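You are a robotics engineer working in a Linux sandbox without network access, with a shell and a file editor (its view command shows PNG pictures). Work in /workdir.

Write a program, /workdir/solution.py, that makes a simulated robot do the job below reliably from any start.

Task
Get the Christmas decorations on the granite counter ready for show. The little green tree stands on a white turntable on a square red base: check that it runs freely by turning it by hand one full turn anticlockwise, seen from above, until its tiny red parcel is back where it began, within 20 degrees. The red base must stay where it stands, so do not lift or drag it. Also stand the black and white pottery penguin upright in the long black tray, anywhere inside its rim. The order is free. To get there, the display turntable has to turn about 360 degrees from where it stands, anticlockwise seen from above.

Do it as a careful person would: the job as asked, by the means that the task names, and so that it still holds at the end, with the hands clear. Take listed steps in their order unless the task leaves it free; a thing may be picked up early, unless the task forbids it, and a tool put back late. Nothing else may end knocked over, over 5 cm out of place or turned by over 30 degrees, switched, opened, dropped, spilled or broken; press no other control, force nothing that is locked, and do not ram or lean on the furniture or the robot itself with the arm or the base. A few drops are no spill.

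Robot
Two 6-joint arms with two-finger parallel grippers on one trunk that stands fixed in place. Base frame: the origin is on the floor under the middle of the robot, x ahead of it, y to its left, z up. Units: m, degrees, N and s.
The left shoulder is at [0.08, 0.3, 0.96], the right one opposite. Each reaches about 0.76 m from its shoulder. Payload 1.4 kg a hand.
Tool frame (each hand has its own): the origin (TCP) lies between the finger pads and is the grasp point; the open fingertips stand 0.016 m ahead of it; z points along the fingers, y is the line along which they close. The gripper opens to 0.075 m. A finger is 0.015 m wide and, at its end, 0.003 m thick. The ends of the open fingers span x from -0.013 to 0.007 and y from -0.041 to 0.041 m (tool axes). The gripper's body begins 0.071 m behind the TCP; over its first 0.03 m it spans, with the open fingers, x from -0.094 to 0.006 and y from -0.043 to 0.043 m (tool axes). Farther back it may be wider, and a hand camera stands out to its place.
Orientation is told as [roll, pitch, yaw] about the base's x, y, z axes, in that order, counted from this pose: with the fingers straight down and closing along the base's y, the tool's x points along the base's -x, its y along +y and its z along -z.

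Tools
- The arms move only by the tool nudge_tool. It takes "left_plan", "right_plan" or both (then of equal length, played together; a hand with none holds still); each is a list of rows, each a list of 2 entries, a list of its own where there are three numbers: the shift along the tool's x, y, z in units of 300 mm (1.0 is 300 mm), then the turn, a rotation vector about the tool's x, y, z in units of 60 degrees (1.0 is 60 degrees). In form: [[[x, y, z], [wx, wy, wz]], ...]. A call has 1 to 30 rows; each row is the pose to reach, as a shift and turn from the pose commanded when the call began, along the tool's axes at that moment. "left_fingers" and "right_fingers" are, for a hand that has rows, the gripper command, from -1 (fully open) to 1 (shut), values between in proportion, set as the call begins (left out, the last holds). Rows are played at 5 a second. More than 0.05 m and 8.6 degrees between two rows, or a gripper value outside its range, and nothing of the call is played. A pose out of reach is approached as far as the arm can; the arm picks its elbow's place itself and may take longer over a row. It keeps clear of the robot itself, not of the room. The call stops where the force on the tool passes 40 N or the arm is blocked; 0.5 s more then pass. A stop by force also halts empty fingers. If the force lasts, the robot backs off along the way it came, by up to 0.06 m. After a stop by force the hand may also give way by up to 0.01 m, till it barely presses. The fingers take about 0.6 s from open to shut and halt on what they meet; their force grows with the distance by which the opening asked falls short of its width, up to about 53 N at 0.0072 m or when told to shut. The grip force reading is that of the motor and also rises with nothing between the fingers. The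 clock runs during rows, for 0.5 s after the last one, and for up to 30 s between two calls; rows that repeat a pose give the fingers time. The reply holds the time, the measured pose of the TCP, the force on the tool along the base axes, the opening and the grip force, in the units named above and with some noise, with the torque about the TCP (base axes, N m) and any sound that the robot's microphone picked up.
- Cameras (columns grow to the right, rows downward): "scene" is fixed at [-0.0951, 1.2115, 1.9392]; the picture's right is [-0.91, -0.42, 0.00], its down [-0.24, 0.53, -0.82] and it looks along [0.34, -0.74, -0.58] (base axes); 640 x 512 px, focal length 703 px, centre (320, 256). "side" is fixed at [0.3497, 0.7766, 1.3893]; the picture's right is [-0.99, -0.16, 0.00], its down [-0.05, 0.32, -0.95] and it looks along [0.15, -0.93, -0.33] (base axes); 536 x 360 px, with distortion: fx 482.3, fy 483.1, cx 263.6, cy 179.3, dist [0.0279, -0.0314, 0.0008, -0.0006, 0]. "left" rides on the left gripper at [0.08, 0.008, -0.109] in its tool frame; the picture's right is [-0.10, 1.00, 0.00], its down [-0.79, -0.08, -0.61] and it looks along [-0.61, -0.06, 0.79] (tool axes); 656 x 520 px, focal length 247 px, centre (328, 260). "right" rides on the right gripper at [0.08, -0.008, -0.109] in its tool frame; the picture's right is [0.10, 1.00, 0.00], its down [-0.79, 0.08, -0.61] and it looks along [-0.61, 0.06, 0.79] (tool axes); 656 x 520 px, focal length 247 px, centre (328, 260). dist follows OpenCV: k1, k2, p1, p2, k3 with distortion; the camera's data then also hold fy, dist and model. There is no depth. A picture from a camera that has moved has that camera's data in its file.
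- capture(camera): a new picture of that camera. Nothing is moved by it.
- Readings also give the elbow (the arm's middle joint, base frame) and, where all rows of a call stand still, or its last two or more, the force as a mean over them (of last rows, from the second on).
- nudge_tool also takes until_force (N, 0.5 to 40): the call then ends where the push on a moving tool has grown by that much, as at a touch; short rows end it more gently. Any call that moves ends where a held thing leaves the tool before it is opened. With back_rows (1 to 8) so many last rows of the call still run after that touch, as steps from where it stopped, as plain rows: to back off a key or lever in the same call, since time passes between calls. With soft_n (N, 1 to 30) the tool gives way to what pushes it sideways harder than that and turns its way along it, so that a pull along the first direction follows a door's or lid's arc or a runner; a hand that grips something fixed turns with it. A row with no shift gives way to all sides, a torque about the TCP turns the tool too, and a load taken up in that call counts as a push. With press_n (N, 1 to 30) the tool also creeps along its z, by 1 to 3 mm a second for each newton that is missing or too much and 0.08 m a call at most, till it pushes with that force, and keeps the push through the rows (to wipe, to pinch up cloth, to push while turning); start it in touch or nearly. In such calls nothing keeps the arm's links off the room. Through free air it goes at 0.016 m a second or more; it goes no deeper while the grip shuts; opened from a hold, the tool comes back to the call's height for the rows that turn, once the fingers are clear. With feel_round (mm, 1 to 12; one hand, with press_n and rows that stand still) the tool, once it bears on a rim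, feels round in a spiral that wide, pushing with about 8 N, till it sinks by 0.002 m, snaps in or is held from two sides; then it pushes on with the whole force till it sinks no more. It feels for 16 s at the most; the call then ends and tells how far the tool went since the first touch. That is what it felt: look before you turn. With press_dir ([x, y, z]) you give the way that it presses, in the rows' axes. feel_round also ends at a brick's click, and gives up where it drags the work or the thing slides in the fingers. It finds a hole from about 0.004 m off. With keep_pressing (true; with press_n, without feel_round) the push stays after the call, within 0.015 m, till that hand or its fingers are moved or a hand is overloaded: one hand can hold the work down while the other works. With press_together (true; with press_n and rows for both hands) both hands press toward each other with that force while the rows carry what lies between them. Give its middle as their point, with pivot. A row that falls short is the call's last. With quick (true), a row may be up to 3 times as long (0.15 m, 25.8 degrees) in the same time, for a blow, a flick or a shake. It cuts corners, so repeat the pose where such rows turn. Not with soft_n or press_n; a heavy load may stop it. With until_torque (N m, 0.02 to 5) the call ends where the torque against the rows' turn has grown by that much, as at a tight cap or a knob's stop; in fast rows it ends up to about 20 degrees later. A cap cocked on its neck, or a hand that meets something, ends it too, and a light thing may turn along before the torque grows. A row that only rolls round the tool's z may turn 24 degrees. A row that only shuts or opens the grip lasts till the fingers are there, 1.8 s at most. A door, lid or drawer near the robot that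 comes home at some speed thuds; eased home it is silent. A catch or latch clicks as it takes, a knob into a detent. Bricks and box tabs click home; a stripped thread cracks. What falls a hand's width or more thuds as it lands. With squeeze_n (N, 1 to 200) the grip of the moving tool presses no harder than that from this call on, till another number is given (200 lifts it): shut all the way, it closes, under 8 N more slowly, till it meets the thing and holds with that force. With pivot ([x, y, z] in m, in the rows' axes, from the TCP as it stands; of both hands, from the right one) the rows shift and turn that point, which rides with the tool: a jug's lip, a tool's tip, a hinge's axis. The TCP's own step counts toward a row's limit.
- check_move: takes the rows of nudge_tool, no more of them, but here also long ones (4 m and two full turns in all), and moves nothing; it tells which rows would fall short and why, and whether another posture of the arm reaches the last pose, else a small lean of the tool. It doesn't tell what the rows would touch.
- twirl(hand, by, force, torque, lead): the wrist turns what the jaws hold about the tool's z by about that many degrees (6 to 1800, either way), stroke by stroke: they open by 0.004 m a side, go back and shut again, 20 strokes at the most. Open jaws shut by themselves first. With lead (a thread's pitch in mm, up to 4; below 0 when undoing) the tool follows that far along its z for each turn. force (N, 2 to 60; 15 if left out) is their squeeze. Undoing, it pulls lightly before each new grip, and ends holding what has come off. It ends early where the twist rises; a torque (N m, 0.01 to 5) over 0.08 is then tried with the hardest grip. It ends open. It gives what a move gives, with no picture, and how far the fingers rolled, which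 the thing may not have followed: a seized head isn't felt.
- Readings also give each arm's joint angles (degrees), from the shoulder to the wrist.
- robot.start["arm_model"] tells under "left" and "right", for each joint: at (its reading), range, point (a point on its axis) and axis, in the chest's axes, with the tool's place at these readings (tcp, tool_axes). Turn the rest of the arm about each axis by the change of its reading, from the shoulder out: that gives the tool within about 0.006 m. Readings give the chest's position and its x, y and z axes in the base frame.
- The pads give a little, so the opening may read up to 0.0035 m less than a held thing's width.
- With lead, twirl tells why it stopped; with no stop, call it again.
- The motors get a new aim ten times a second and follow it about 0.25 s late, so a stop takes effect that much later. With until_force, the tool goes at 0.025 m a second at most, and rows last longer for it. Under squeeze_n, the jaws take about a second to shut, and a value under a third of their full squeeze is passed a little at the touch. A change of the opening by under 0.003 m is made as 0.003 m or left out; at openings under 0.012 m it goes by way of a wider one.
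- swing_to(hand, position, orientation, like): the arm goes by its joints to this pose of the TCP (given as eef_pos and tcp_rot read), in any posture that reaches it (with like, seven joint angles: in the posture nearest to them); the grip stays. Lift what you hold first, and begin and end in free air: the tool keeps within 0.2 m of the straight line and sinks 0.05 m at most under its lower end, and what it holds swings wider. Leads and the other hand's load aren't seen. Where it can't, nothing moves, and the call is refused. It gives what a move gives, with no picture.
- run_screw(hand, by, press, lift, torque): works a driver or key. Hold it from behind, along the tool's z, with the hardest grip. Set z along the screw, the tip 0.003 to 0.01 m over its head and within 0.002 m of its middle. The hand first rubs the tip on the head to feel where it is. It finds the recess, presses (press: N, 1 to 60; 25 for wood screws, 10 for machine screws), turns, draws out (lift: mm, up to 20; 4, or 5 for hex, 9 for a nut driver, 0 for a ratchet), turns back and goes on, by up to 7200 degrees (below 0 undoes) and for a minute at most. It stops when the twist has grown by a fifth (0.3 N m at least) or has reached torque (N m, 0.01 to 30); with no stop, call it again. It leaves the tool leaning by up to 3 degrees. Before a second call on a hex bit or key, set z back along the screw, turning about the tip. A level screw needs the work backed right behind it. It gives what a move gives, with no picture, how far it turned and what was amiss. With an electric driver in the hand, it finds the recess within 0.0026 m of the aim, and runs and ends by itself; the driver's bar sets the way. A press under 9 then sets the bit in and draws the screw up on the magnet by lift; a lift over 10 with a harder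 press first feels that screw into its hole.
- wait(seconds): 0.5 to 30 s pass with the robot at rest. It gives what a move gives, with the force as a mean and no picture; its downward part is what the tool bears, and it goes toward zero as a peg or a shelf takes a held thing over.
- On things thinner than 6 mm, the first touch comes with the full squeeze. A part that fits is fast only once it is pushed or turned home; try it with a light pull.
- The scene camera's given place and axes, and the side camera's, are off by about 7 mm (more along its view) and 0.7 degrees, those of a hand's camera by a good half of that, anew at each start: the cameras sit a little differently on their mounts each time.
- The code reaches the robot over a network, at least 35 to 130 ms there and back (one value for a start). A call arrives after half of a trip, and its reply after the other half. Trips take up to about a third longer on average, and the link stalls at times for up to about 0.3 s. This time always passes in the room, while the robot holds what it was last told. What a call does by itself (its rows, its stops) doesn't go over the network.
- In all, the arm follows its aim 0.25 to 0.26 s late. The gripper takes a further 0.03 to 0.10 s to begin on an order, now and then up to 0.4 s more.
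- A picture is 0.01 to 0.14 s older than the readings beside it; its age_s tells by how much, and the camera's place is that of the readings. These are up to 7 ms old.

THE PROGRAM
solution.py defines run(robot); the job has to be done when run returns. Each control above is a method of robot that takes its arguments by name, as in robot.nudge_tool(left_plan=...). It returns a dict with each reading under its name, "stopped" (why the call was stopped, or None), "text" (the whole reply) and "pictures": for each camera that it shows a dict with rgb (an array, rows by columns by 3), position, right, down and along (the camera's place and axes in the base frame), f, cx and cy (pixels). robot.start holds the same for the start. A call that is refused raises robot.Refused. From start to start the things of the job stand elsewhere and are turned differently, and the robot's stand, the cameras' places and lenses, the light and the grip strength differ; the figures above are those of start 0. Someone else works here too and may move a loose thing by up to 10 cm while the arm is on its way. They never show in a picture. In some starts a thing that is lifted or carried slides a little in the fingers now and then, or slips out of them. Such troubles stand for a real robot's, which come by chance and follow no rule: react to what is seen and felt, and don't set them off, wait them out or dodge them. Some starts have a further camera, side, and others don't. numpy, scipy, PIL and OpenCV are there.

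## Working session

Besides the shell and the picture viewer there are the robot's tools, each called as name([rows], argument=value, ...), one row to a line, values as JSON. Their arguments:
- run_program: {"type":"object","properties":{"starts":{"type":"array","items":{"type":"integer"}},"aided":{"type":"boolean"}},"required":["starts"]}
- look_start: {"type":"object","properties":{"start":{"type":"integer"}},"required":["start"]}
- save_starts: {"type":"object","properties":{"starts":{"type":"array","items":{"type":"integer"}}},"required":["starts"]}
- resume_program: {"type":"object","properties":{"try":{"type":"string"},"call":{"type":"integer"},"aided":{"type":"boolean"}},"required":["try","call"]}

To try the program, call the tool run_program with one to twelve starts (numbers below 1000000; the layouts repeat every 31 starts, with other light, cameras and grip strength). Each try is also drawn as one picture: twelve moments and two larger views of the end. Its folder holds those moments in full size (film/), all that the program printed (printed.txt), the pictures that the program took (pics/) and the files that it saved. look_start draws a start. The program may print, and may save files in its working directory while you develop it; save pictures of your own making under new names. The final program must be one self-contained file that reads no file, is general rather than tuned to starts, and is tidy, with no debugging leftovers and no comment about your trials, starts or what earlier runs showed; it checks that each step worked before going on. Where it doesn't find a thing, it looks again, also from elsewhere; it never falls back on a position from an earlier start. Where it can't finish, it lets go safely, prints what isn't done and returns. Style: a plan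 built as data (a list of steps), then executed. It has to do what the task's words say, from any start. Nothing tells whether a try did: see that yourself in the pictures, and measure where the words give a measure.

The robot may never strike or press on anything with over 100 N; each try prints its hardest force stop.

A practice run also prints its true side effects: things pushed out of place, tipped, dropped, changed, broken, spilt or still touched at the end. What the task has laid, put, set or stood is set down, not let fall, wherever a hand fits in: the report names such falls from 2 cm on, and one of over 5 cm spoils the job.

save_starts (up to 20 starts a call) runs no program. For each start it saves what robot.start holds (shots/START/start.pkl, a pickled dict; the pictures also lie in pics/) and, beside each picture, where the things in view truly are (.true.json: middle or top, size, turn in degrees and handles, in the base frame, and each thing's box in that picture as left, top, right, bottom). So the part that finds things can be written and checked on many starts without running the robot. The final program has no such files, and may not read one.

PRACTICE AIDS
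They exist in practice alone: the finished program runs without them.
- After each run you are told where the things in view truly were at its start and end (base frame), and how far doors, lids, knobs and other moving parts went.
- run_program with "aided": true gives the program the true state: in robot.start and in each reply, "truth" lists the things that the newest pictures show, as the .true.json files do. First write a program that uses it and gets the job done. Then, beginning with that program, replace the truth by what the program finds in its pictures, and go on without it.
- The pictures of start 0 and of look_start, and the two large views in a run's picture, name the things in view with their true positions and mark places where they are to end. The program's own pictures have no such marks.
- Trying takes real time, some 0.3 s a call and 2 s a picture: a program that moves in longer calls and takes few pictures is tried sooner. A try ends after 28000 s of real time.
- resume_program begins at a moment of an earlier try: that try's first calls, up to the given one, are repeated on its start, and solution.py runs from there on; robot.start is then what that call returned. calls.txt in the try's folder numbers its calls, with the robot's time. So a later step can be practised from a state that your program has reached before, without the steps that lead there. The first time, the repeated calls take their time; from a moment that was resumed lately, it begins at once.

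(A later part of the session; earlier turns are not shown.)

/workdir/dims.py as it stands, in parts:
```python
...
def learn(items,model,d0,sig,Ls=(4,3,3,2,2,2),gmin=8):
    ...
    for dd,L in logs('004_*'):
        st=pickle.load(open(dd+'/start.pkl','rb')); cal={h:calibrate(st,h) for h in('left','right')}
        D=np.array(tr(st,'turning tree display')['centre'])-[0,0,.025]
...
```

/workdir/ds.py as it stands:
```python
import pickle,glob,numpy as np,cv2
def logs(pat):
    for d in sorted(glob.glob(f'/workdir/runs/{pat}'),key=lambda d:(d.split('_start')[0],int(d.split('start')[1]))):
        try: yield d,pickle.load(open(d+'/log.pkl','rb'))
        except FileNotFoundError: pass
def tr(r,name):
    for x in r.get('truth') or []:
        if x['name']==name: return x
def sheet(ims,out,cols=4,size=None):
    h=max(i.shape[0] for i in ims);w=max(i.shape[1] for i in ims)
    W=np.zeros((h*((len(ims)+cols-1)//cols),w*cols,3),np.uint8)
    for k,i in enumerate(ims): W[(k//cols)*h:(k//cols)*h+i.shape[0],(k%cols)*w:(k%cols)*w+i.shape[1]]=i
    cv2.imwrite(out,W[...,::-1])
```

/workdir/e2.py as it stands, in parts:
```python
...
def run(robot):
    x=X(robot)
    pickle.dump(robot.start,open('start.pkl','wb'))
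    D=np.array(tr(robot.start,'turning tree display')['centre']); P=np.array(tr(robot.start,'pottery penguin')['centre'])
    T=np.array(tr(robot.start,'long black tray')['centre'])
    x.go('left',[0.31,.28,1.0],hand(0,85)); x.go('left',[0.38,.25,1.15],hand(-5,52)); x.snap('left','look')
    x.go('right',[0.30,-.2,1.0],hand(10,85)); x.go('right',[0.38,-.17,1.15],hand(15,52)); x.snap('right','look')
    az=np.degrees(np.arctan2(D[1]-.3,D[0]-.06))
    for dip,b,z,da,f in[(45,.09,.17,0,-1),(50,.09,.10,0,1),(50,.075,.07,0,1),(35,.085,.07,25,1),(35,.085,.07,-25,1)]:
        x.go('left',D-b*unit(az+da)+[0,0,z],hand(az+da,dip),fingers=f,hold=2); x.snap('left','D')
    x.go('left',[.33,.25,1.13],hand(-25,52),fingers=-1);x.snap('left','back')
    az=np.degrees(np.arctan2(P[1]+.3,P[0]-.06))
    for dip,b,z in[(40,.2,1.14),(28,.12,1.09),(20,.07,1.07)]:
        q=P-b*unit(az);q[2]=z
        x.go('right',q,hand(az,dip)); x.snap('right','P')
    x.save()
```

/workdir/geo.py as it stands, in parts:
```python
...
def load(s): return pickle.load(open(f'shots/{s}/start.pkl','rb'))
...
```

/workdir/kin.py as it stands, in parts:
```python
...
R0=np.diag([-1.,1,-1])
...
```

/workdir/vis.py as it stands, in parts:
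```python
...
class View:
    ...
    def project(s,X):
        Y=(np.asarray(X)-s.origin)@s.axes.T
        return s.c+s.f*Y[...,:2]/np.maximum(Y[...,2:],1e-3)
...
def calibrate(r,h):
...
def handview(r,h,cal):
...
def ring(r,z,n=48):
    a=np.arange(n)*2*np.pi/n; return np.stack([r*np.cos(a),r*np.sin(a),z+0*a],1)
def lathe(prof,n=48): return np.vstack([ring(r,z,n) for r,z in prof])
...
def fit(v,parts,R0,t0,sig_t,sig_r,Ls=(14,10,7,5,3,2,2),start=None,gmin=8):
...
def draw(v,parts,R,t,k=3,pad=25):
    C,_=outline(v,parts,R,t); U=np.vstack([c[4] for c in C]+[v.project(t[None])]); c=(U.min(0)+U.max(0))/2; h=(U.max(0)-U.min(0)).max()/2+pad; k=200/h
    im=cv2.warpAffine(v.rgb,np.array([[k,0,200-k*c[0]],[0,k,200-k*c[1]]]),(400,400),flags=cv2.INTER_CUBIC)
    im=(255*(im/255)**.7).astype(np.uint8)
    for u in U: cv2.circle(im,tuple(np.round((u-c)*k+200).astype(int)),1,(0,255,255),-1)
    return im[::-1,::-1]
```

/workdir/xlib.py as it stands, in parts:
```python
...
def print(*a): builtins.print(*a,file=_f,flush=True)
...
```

View /tmp/a.png

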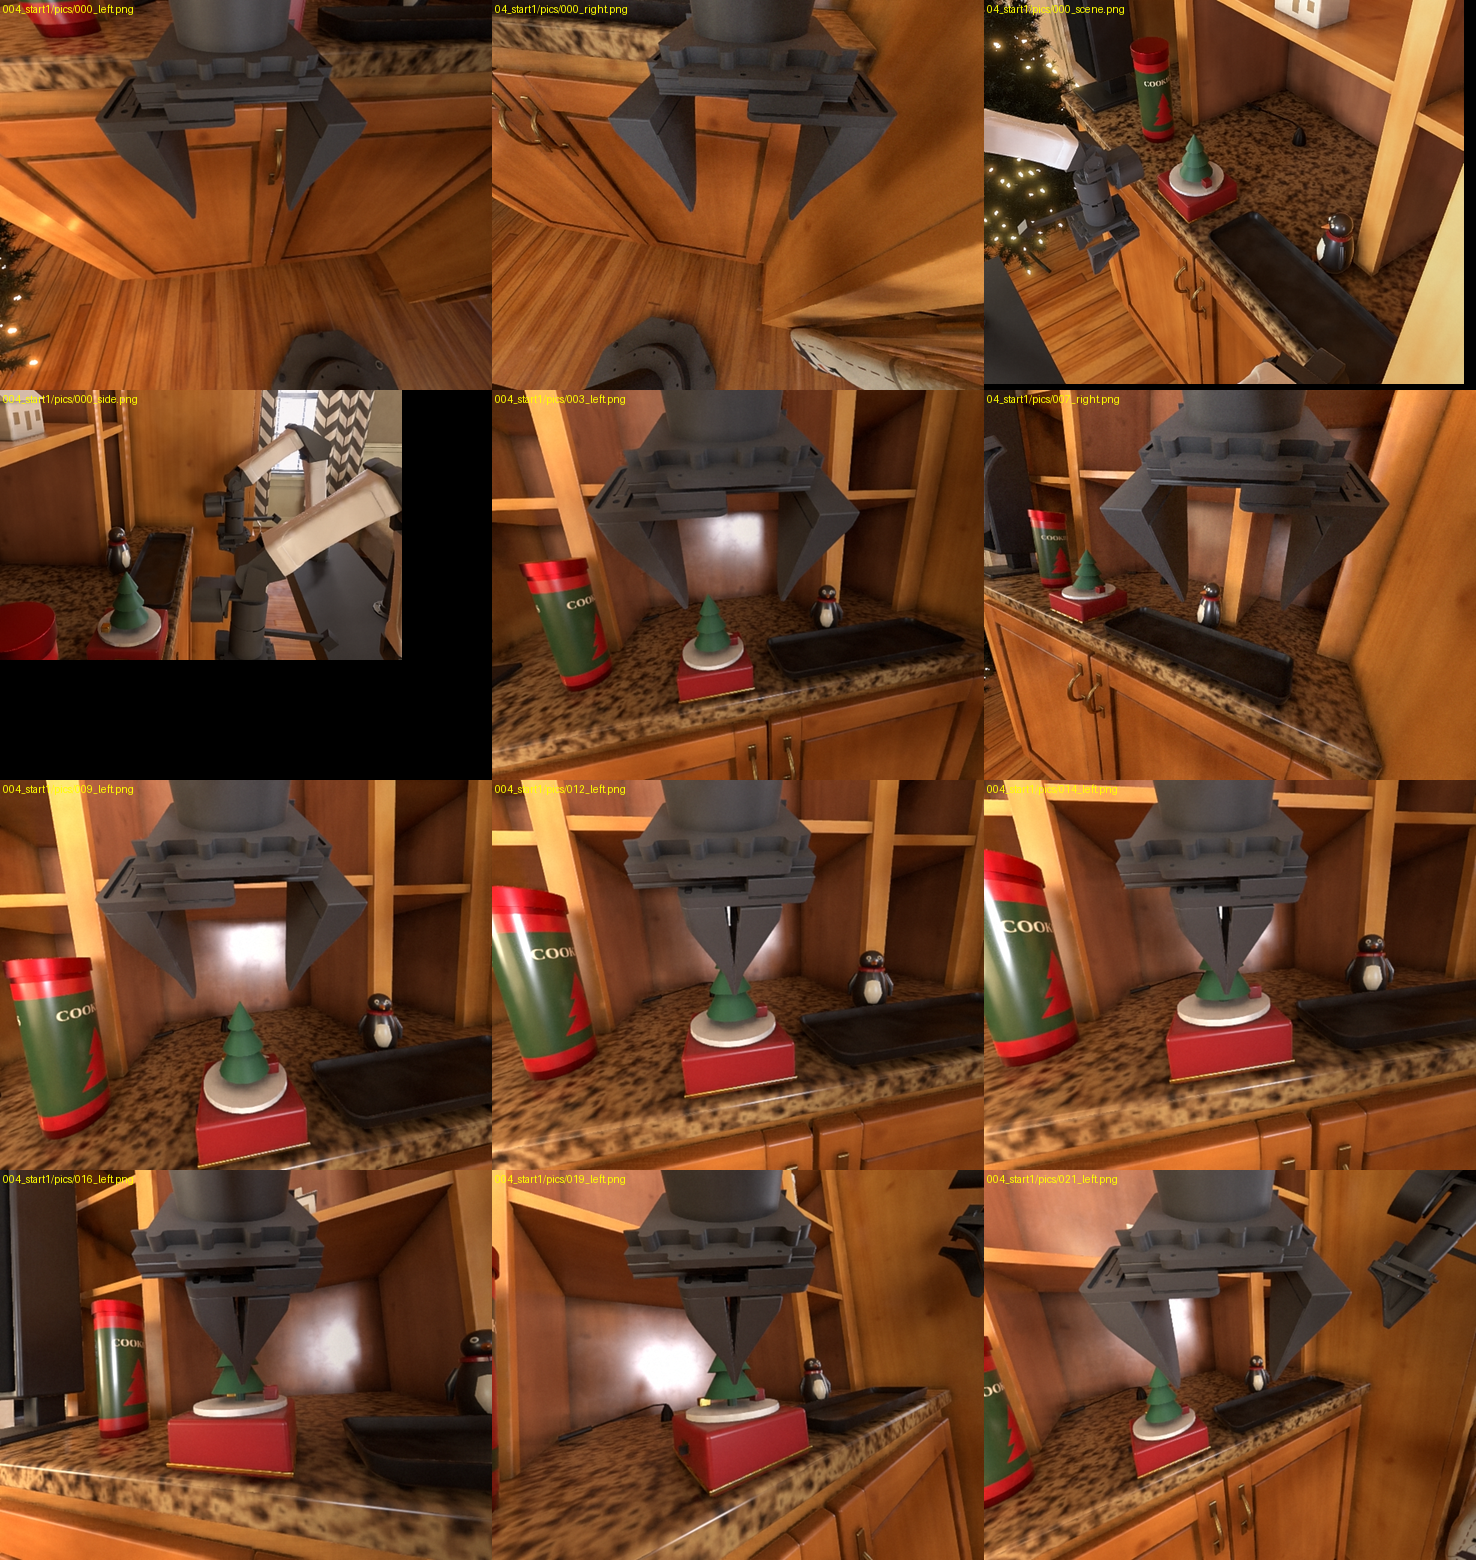

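```bash
cd /workdir && P=runs/005_start1/pics; python - <<'E'
import cv2,glob,numpy as np
fs=sorted(glob.glob('/workdir/runs/005_start1/pics/*left.png'))
ims=[]
for f in [fs[i] for i in (1,2,4,5,12,13,14,22,25,26,30,31)]:
    im=cv2.imread(f)[::-1,::-1]; im=(255*(im/255.)**.7).astype(np.uint8)
    c=cv2.resize(im[60:400,160:500],(480,480),interpolation=cv2.INTER_CUBIC); cv2.putText(c,f[-12:],(3,12),0,.5,(0,255,255)); ims.append(c)
cv2.imwrite('/tmp/b.png',np.vstack([np.hstack(ims[i:i+4]) for i in (0,4,8)]))
E
```

```text
(no output)
```

View /tmp/b.png

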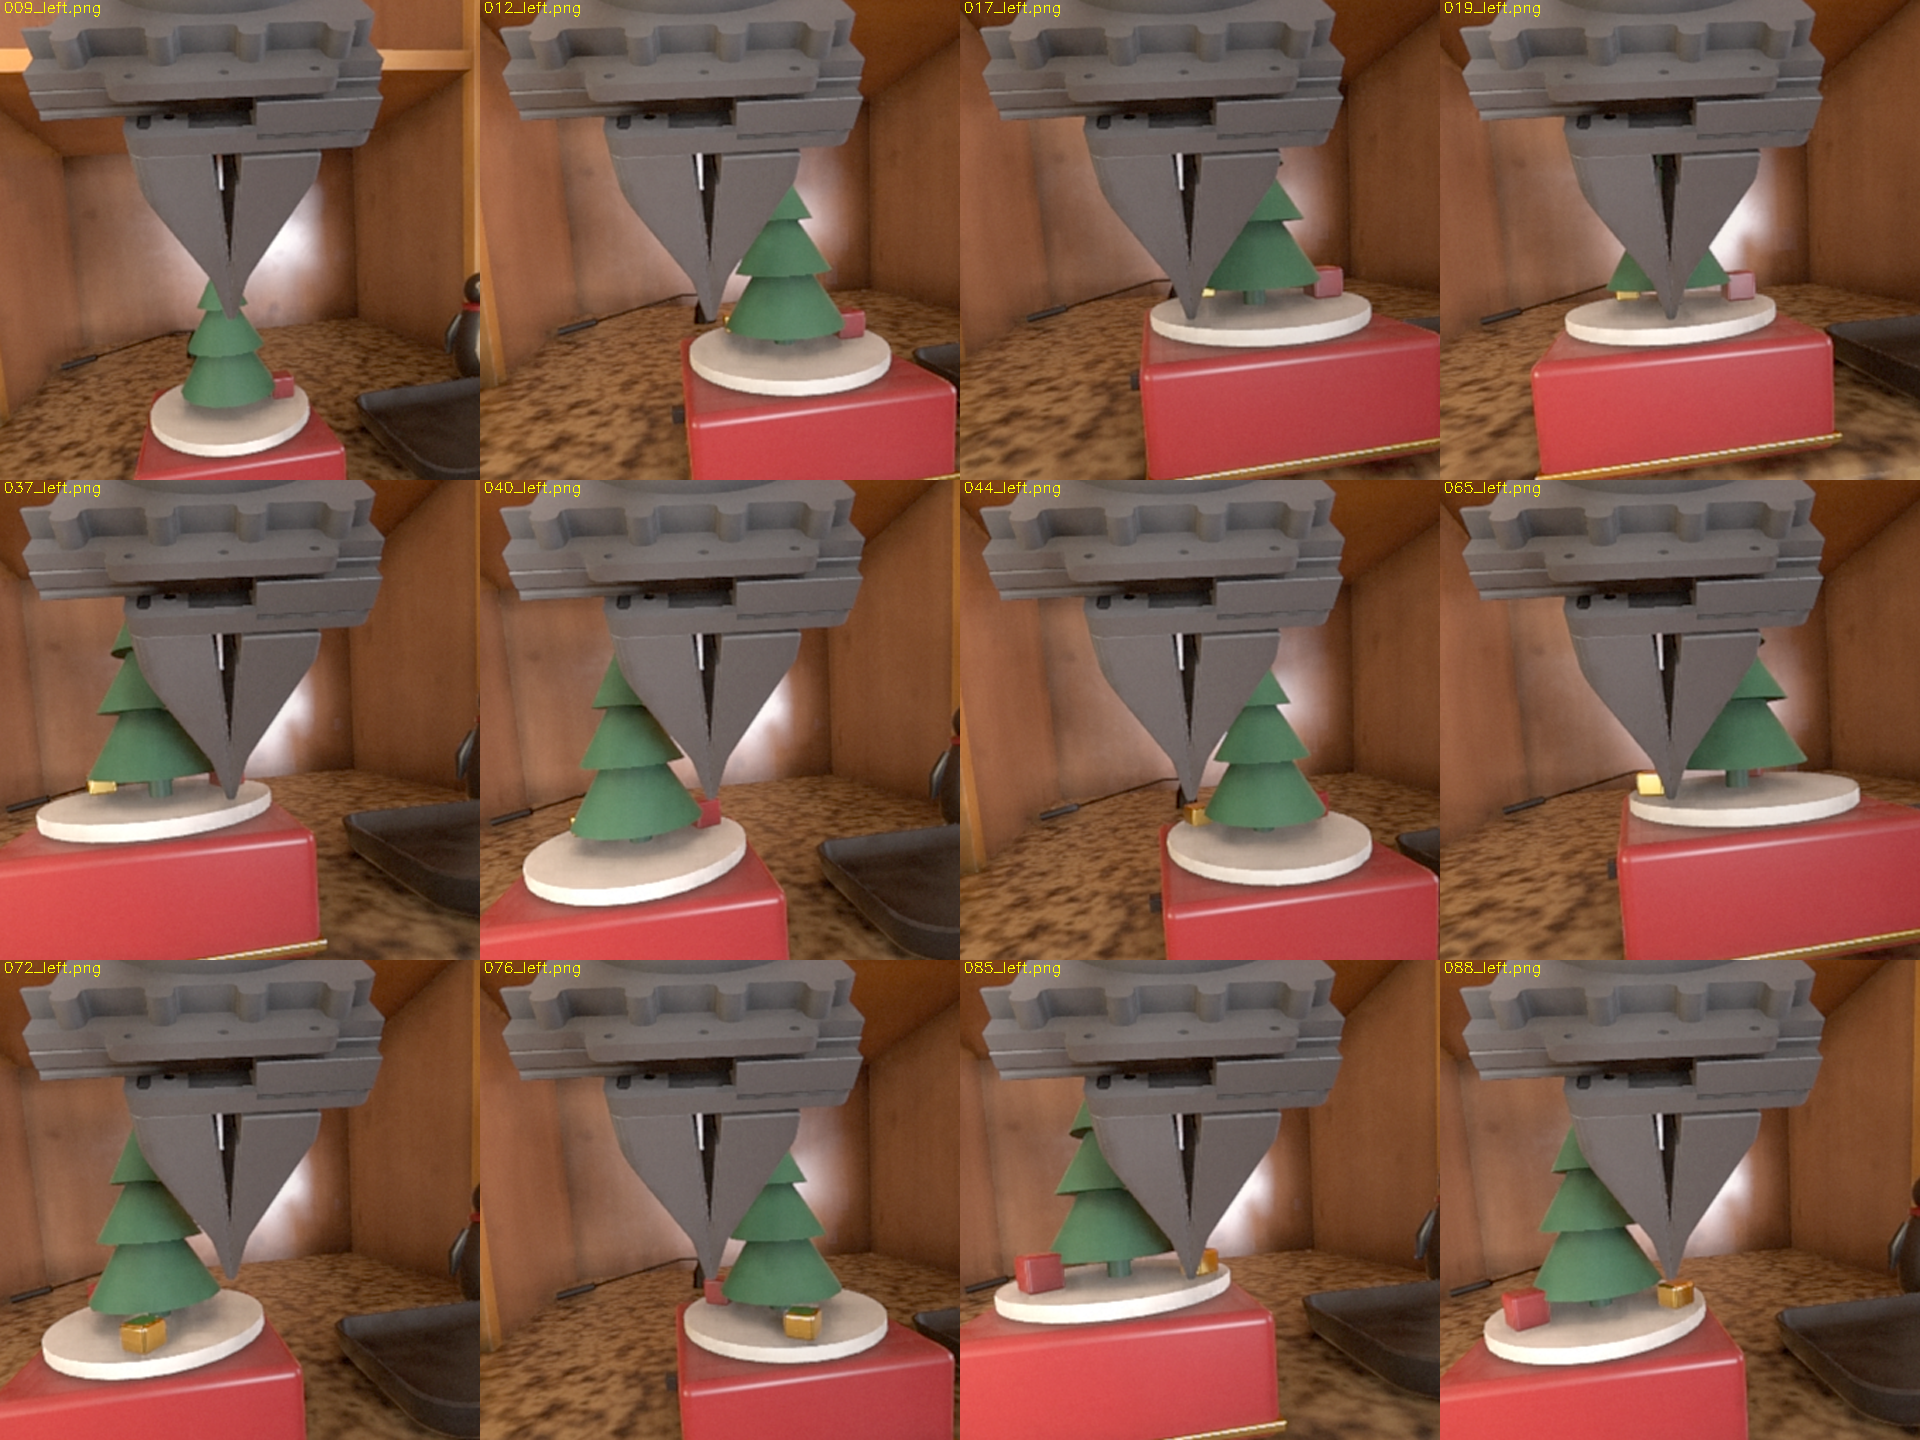

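```bash
cd /workdir && python - <<'E'
from ds import *
exec(open('kin.py').read()); exec(open('vis.py').read())
ims=[]
for dd,L in logs('004_*'):
    st=pickle.load(open(dd+'/start.pkl','rb')); cal=calibrate(st,'right')
    r=L[9][2]; v=handview(r,'right',cal); p=tr(r,'pottery penguin')
    if p is None: print(dd,'none'); continue
    print(dd[-8:],p, r['right_eef_pos'],r['right_tcp_rot'])
    c=v.project(np.array(p['centre'])); k=2.2
    im=cv2.warpAffine(v.rgb,np.array([[k,0,200-k*c[0]],[0,k,200-k*c[1]]]),(400,400),flags=cv2.INTER_CUBIC)
    im=np.ascontiguousarray((255*(im/255)**.6).astype(np.uint8)[::-1,::-1]); cv2.putText(im,f"{dd[-7:]} yaw {p['yaw']}",(3,14),0,.5,(0,255,255)); ims.append(im)
sheet(ims,'/tmp/a.png')
E
```

```text
4_start1 {'name': 'pottery penguin', 'centre': [0.648, -0.027, 0.994], 'size': [0.082, 0.067, 0.121], 'yaw': -120.0, 'tilt': 0, 'foot_top_z': [0.934, 1.055]} [0.5389, -0.0776, 1.0939] [0.2, -62.4, 24.5]
4_start3 {'name': 'pottery penguin', 'centre': [0.669, 0.001, 0.994], 'size': [0.082, 0.067, 0.121], 'yaw': -107.0, 'tilt': 0, 'foot_top_z': [0.934, 1.055]} [0.5629, -0.0533, 1.0992] [0.2, -62.3, 25.9]
4_start5 {'name': 'pottery penguin', 'centre': [0.683, -0.006, 0.994], 'size': [0.082, 0.067, 0.121], 'yaw': -171.0, 'tilt': 0, 'foot_top_z': [0.934, 1.055]} [0.5722, -0.059, 1.0964] [0.0, -62.5, 25.0]
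4_start7 {'name': 'pottery penguin', 'centre': [0.727, -0.164, 0.994], 'size': [0.082, 0.067, 0.121], 'yaw': -98.0, 'tilt': 0, 'foot_top_z': [0.934, 1.055]} [0.6084, -0.1864, 1.0959] [0.2, -62.3, 11.3]
4_start8 {'name': 'pottery penguin', 'centre': [0.686, -0.092, 0.994], 'size': [0.082, 0.067, 0.121], 'yaw': 51.0, 'tilt': 0, 'foot_top_z': [0.934, 1.055]} [0.5699, -0.1296, 1.0977] [0.0, -62.6, 18.2]
_start11 {'name': 'pottery penguin', 'centre': [0.673, -0.154, 0.994], 'size': [0.082, 0.067, 0.121], 'yaw': -163.0, 'tilt': 0, 'foot_top_z': [0.934, 1.055]} [0.5538, -0.1819, 1.0967] [-0.2, -62.5, 13.5]
_start13 {'name': 'pottery penguin', 'centre': [0.721, 0.054, 0.994], 'size': [0.082, 0.067, 0.121], 'yaw': -89.0, 'tilt': 0, 'foot_top_z': [0.934, 1.055]} [0.6128, -0.0071, 1.0949] [0.4, -61.7, 27.1]
_start14 {'name': 'pottery penguin', 'centre': [0.686, 0.021, 0.994], 'size': [0.082, 0.067, 0.121], 'yaw': 72.0, 'tilt': 0, 'foot_top_z': [0.934, 1.055]} [0.5776, -0.0361, 1.0954] [-0.1, -62.5, 26.7]
_start16 {'name': 'pottery penguin', 'centre': [0.668, 0.09, 0.994], 'size': [0.082, 0.067, 0.121], 'yaw': -9.0, 'tilt': 0, 'foot_top_z': [0.934, 1.055]} [0.5654, 0.0233, 1.0971] [0.3, -62.6, 32.1]
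_start20 {'name': 'pottery penguin', 'centre': [0.689, -0.13, 0.994], 'size': [0.082, 0.067, 0.121], 'yaw': 46.0, 'tilt': 0, 'foot_top_z': [0.934, 1.055]} [0.569, -0.1617, 1.0946] [0.0, -62.4, 15.2]
_start26 {'name': 'pottery penguin', 'centre': [0.738, -0.011, 0.994], 'size': [0.082, 0.067, 0.121], 'yaw': -157.0, 'tilt': 0, 'foot_top_z': [0.934, 1.055]} [0.6265, -0.0565, 1.0946] [-0.1, -62.5, 22.9]
_start30 {'name': 'pottery penguin', 'centre': [0.67, -0.129, 0.994], 'size': [0.082, 0.067, 0.121], 'yaw': 80.0, 'tilt': 0, 'foot_top_z': [0.934, 1.055]} [0.5516, -0.1611, 1.096] [0.3, -62.1, 15.2]
```

View /tmp/a.png

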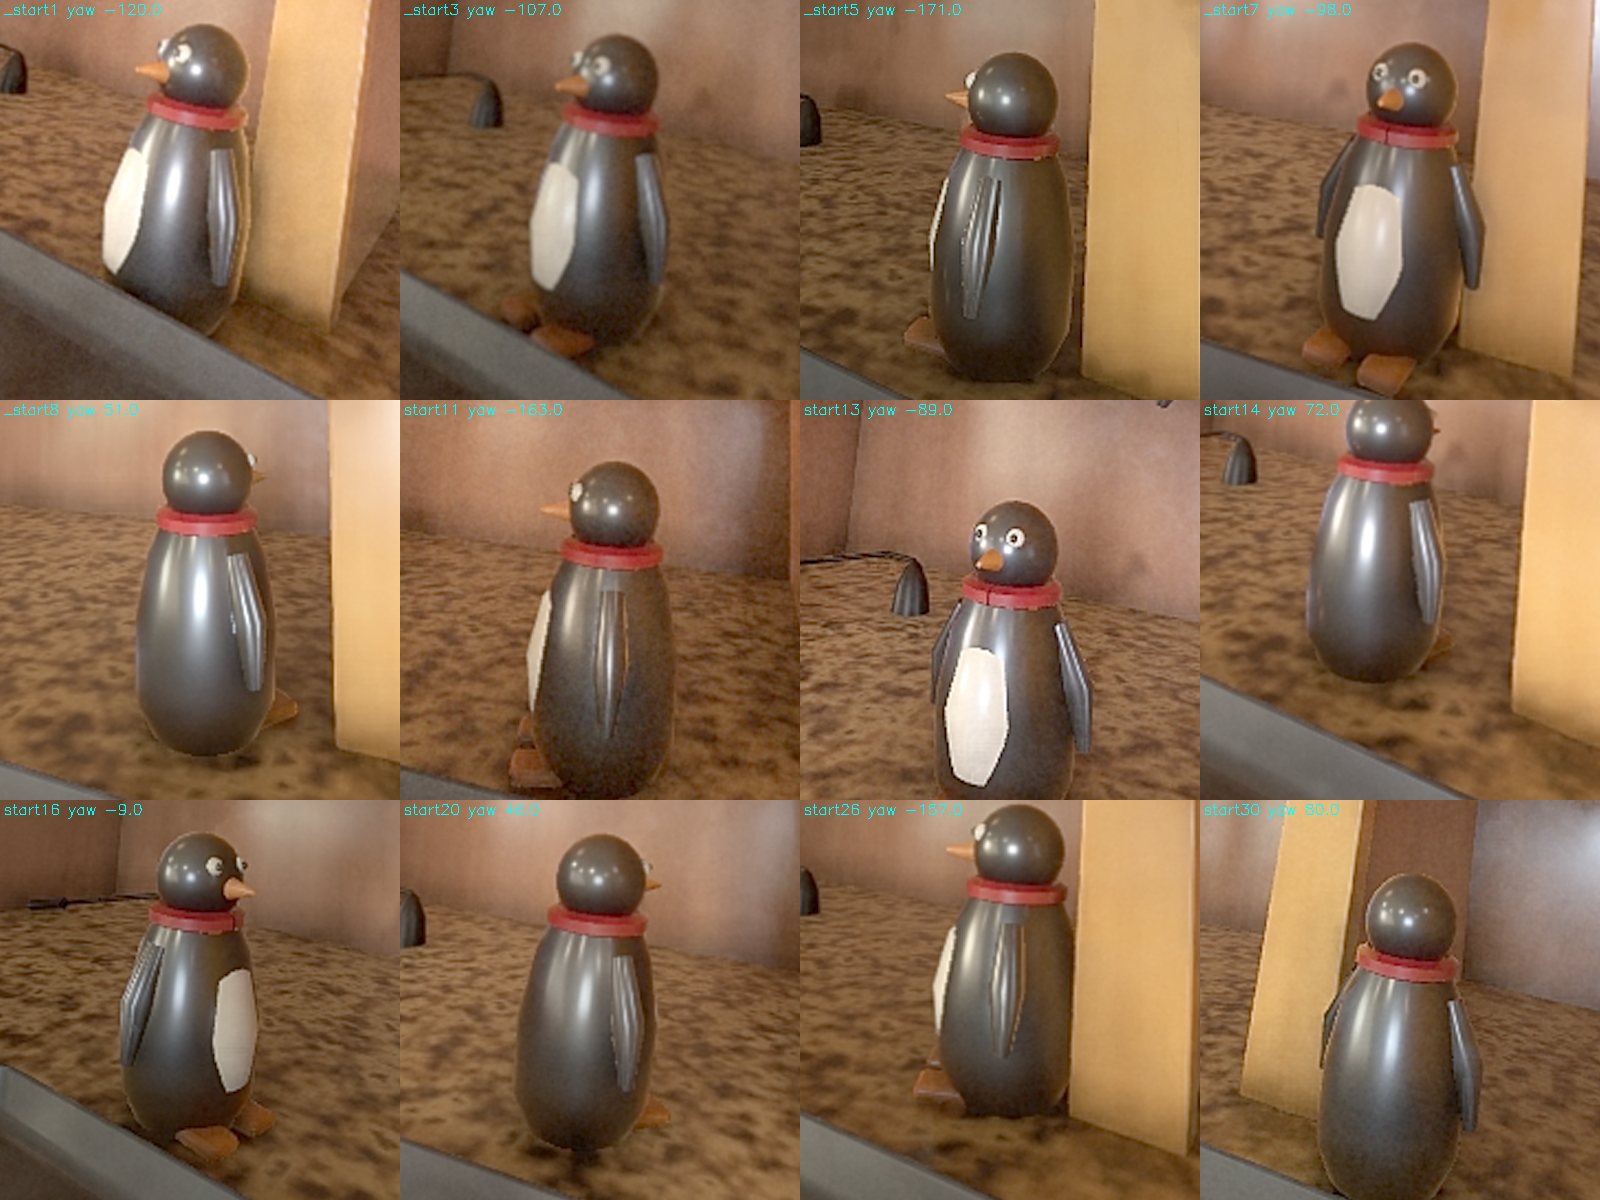

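```bash
cd /workdir && python - <<'E'
from ds import *
exec(open('kin.py').read()); exec(open('vis.py').read())
ims=[]
for dd,L in list(logs('004_*'))[1:12:2]:
    st=pickle.load(open(dd+'/start.pkl','rb')); cal=calibrate(st,'right')
    r=L[8][2]; v=handview(r,'right',cal)
    R,G,B=cv2.split(np.log(cv2.GaussianBlur(v.rgb.astype(np.float32),(0,0),.8)+8))
    f=lambda m,a,b:cv2.cvtColor(np.clip((m-a)/(b-a)*255,0,255).astype(np.uint8),cv2.COLOR_GRAY2RGB)
    for im in (v.rgb,f(v.maps['dark'],-60,10),f(B-R,-1.0,.1),f(R-2*G+B,-.3,1.)):
        ims.append(cv2.resize(im[::-1,::-1][140:520,60:600],None,fx=.8,fy=.8))
sheet(ims,'/tmp/a.png')
E
```

```text
(no output)
```

View /tmp/a.png

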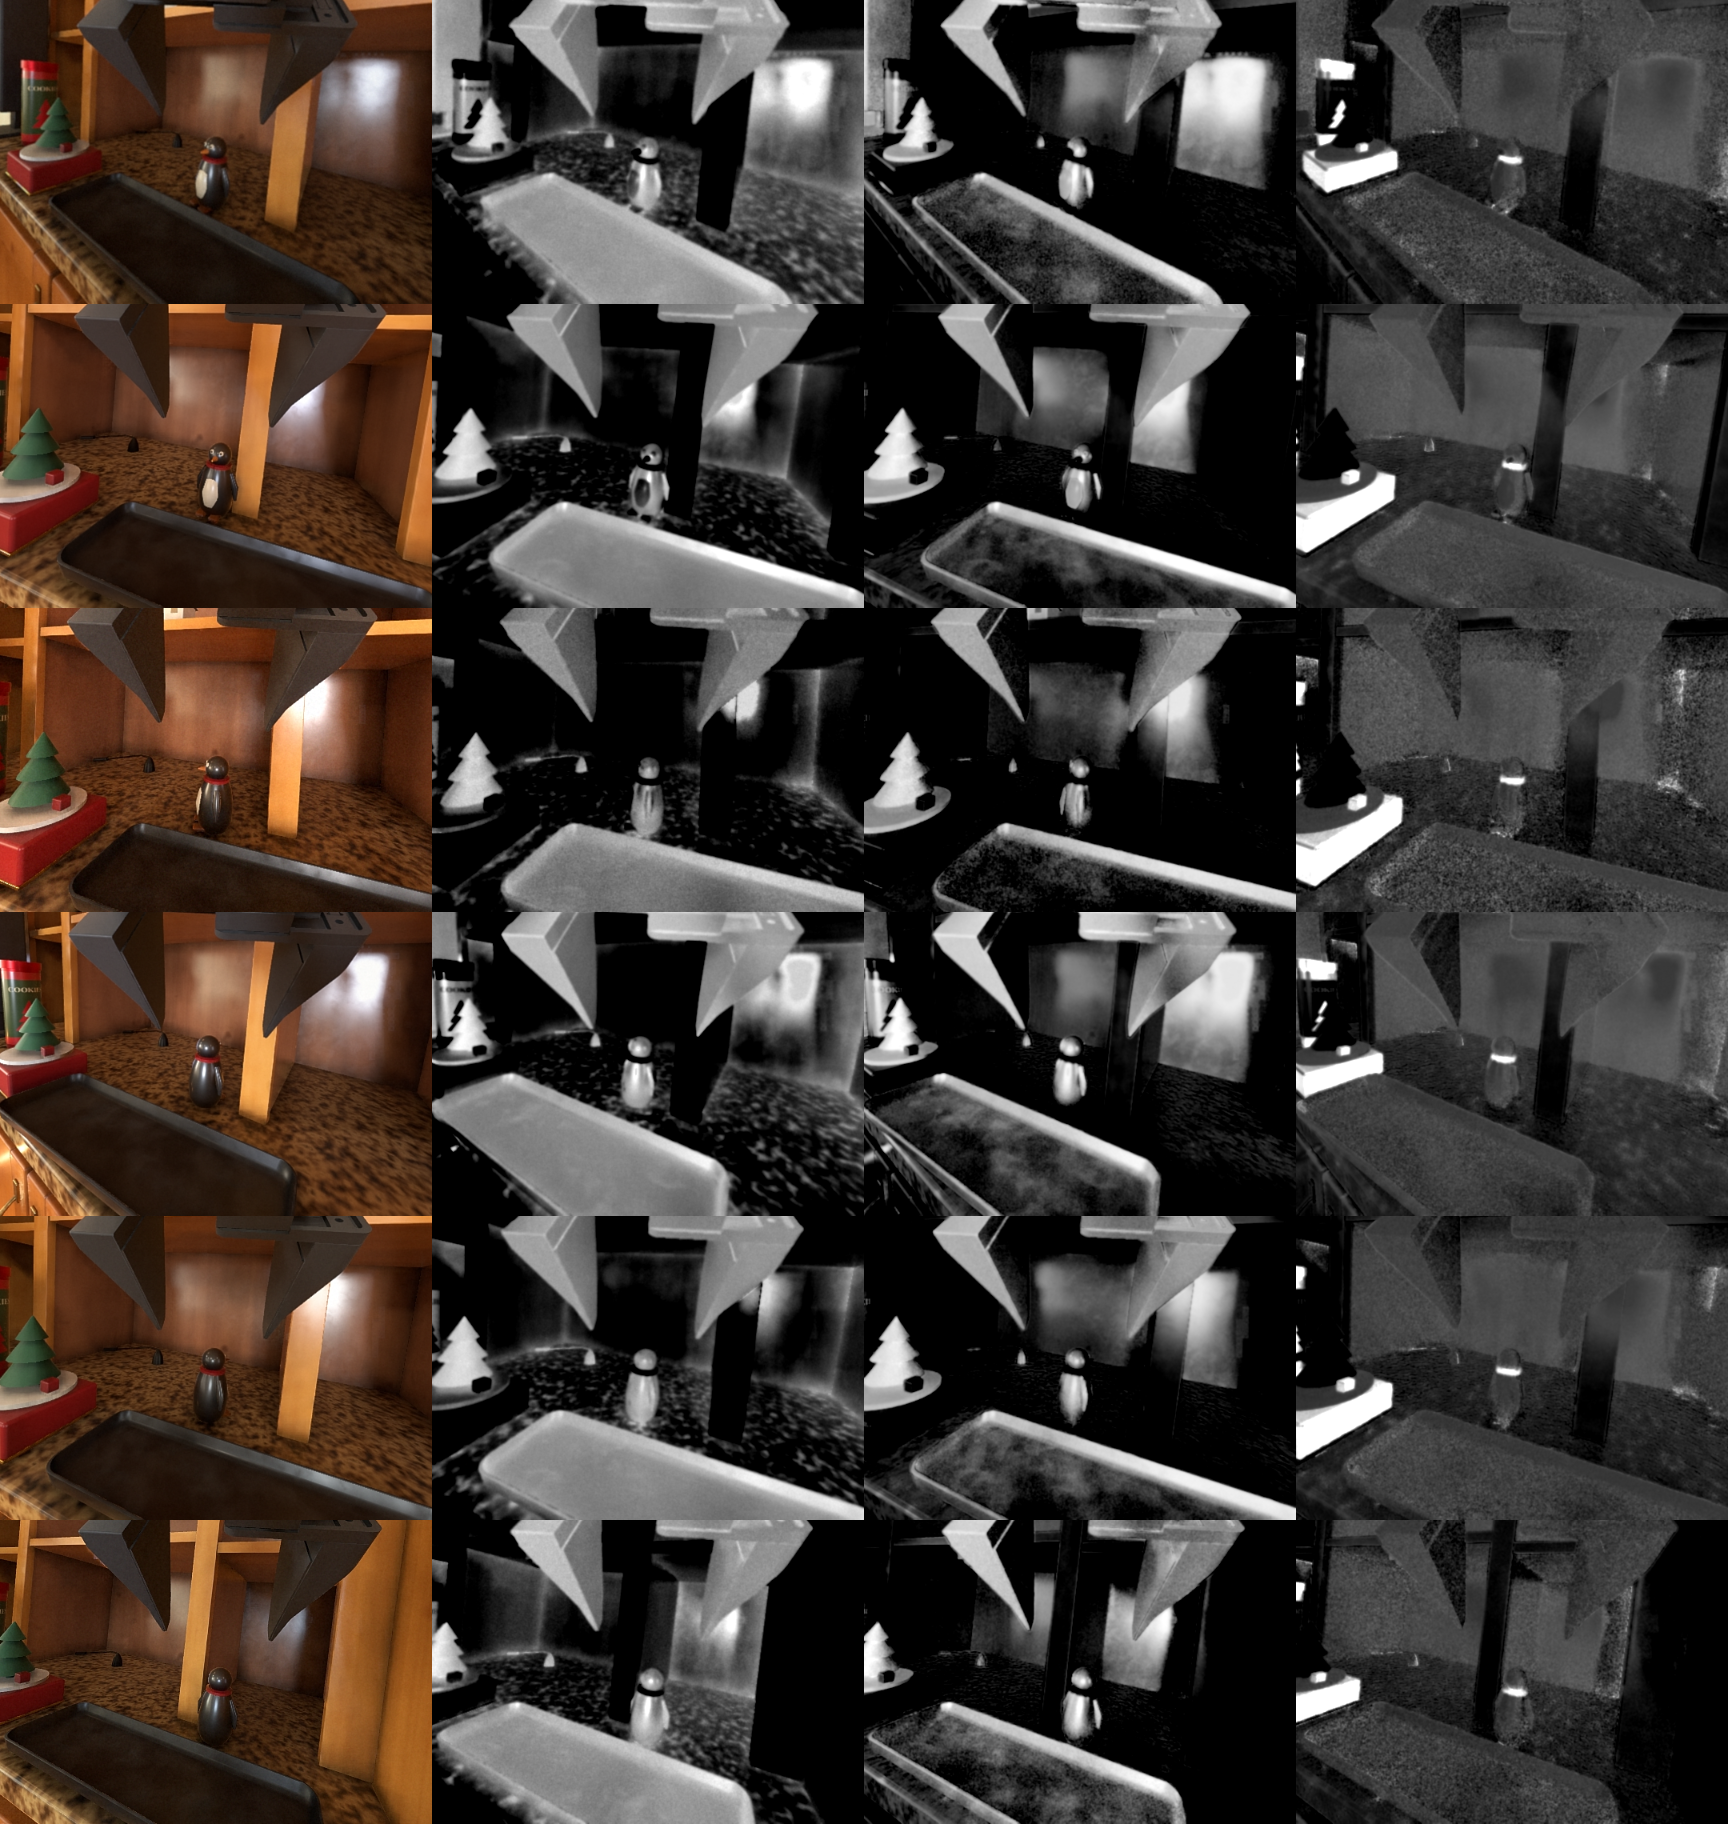

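```bash
cd /workdir && cat > pd.py <<'E'
from dims import *
def sphere(r,c,n=10): 
    a=np.linspace(-np.pi/2,np.pi/2,n+1); return lathe(list(zip(r*np.cos(a),r*np.sin(a))),24)+c
ZS=[0,.006,.015,.028,.042,.058,.072,.083]
def penguin(d):
    rs=d[:8]; rh,rsc,z0,z1,wx0,wz0,wx1,wz1,wx2,wz2,wy=d[8:]
    wing=np.vstack([ring(.002,wz0,8)*[1,2,1]+[wx0,0,0],ring(.003,wz1,8)*[1,wy/.003,1]+[wx1,0,0],ring(.002,wz2,8)*[1,1.5,1]+[wx2,0,0]])
    return [(wing,'dark'),(wing*[-1,1,1],'dark'),(lathe(list(zip(rs,ZS)),32),'dark'),(lathe([(rsc,z0),(rsc,z1)],32),'red'),(sphere(rh,[0,0,.121-rh],16),'dark')]
if __name__=='__main__':
    d=[.018,.023,.027,.030,.030,.027,.023,.018, .018,.02,.081,.087,.024,.074,.038,.045,.039,.026,.007]
    items=[]
    for dd,L in logs('004_*'):
        st=pickle.load(open(dd+'/start.pkl','rb')); cal=calibrate(st,'right');o=[]
        for j in range(8,len(L)):
            r=L[j][2]; p=tr(r,'pottery penguin')
            if p is None: continue
            v=handview(r,'right',cal); P=np.array(p['centre'])-[0,0,.06]; R0=Rot.from_euler('z',p['yaw'],degrees=True).as_matrix()
            best=max((fit(v,penguin(d),R0,P+[0,0,dz],.02,3,Ls=(20,14,10,7,5,3,2)) for dz in(-.015,0,.015)),key=lambda f:f[2])
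            R,t,q,n=best; o.append(round(q,2))
            if q>.35 and j>8: items.append([v,R,t,P,dd,j])
        print(dd[-8:],o)
    d=learn(items,penguin,d,[.003]*19,Ls=(5,4,3,3,2,2,2,2),gmin=5)
    for it in items: print(it[4][-8:],it[5],((it[2]-it[3])*1000).round(1))
    sheet([draw(it[0],penguin(d),it[1],it[2]) for it in items[:16]],'/tmp/a.png')
E
python pd.py
```

```text
4_start1 [np.float64(0.55), np.float64(0.48), np.float64(0.45)]
4_start3 [np.float64(0.59), np.float64(0.55), np.float64(0.46)]
4_start5 [np.float64(0.58), np.float64(0.52), np.float64(0.48)]
4_start7 [np.float64(0.68), np.float64(0.53), np.float64(0.46)]
4_start8 [np.float64(0.66), np.float64(0.7), np.float64(0.58)]
_start11 [np.float64(0.55), np.float64(0.55), np.float64(0.55)]
_start13 [np.float64(0.79), np.float64(0.54), np.float64(0.37)]
_start14 [np.float64(0.68), np.float64(0.63), np.float64(0.56)]
_start16 [np.float64(0.58), np.float64(0.52), np.float64(0.4)]
_start20 [np.float64(0.74), np.float64(0.64), np.float64(0.54)]
_start26 [np.float64(0.55), np.float64(0.54), np.float64(0.52)]
_start30 [np.float64(0.55), np.float64(0.39), np.float64(0.47)]
5 1.0697679383577055 [0.0196 0.024  0.028  0.0296 0.0297 0.0269 0.0235 0.0182 0.0184 0.0209 0.0808 0.0863 0.0249 0.0729 0.0379 0.0464 0.0382 0.0262 0.0047]
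4 0.8102749427225974 [0.0198 0.0243 0.0282 0.0293 0.0295 0.0269 0.0237 0.0182 0.0186 0.0213 0.0808 0.0861 0.0251 0.0731 0.0378 0.0477 0.0376 0.0268 0.003 ]
3 0.7324848166297533 [0.0199 0.0243 0.0282 0.0292 0.0295 0.0269 0.0238 0.0182 0.0188 0.0215 0.0808 0.086  0.0255 0.073  0.0376 0.0488 0.0373 0.027  0.0029]
3 0.6731637830149352 [0.0198 0.0243 0.0282 0.0292 0.0295 0.0269 0.0239 0.0182 0.0189 0.0217 0.0809 0.086  0.0258 0.0729 0.0374 0.0496 0.0372 0.0271 0.0029]
2 0.6154953665241135 [0.0197 0.0242 0.0282 0.0291 0.0295 0.0269 0.0239 0.0183 0.019  0.0217 0.0809 0.086  0.0258 0.073  0.0373 0.0503 0.0372 0.0273 0.0031]
2 0.5967622459575709 [0.0197 0.0242 0.0281 0.0291 0.0295 0.0269 0.0239 0.0183 0.0191 0.0218 0.081  0.086  0.0258 0.0732 0.0372 0.0507 0.0373 0.0274 0.0033]
2 0.5626790613056317 [0.0196 0.0242 0.0281 0.029  0.0295 0.0269 0.0239 0.0184 0.0193 0.0218 0.081  0.0859 0.0258 0.0733 0.0371 0.0509 0.0373 0.0276 0.0035]
2 0.5503829435503036 [0.0195 0.0241 0.0281 0.029  0.0295 0.0269 0.0239 0.0184 0.0194 0.0218 0.0811 0.0859 0.0258 0.0733 0.0371 0.0511 0.0373 0.0277 0.0036]
4_start1 9 [-10.9  11.3  13.5]
4_start1 10 [ 0.9 17.5 13.2]
4_start3 9 [ 9.8  8.3 11.1]
4_start3 10 [ 8.1 10.8 11.3]
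4_start5 9 [ 0.  -4.   1.1]
4_start5 10 [-16.5 -17.5   4.1]
4_start7 9 [9.  4.3 3.8]
4_start7 10 [6.9 3.1 4.4]
4_start8 9 [ 2.4 -5.8 10.8]
4_start8 10 [ 1.7 -5.9  9.5]
_start11 9 [ 1.4 -6.1 -3.4]
_start11 10 [ 1.4 -6.9 -2.6]
_start13 9 [  1.6  -7.2 -18.7]
_start13 10 [  9.2  -6.4 -13.4]
_start14 9 [-1.  13.2 32.8]
_start14 10 [-7.5  8.6 30.4]
_start16 9 [ 6.1  8.4 11.6]
_start16 10 [ 9.7  6.5 11.6]
_start20 9 [-2.7  4.4 10.5]
_start20 10 [-4.1  3.  10.3]
_start26 9 [ 5.4 -3.8 22.1]
_start26 10 [ 0.9 -1.2 20.8]
_start30 9 [-1.8  1.  -8.1]
_start30 10 [-4.2  1.7 -6.8]
```

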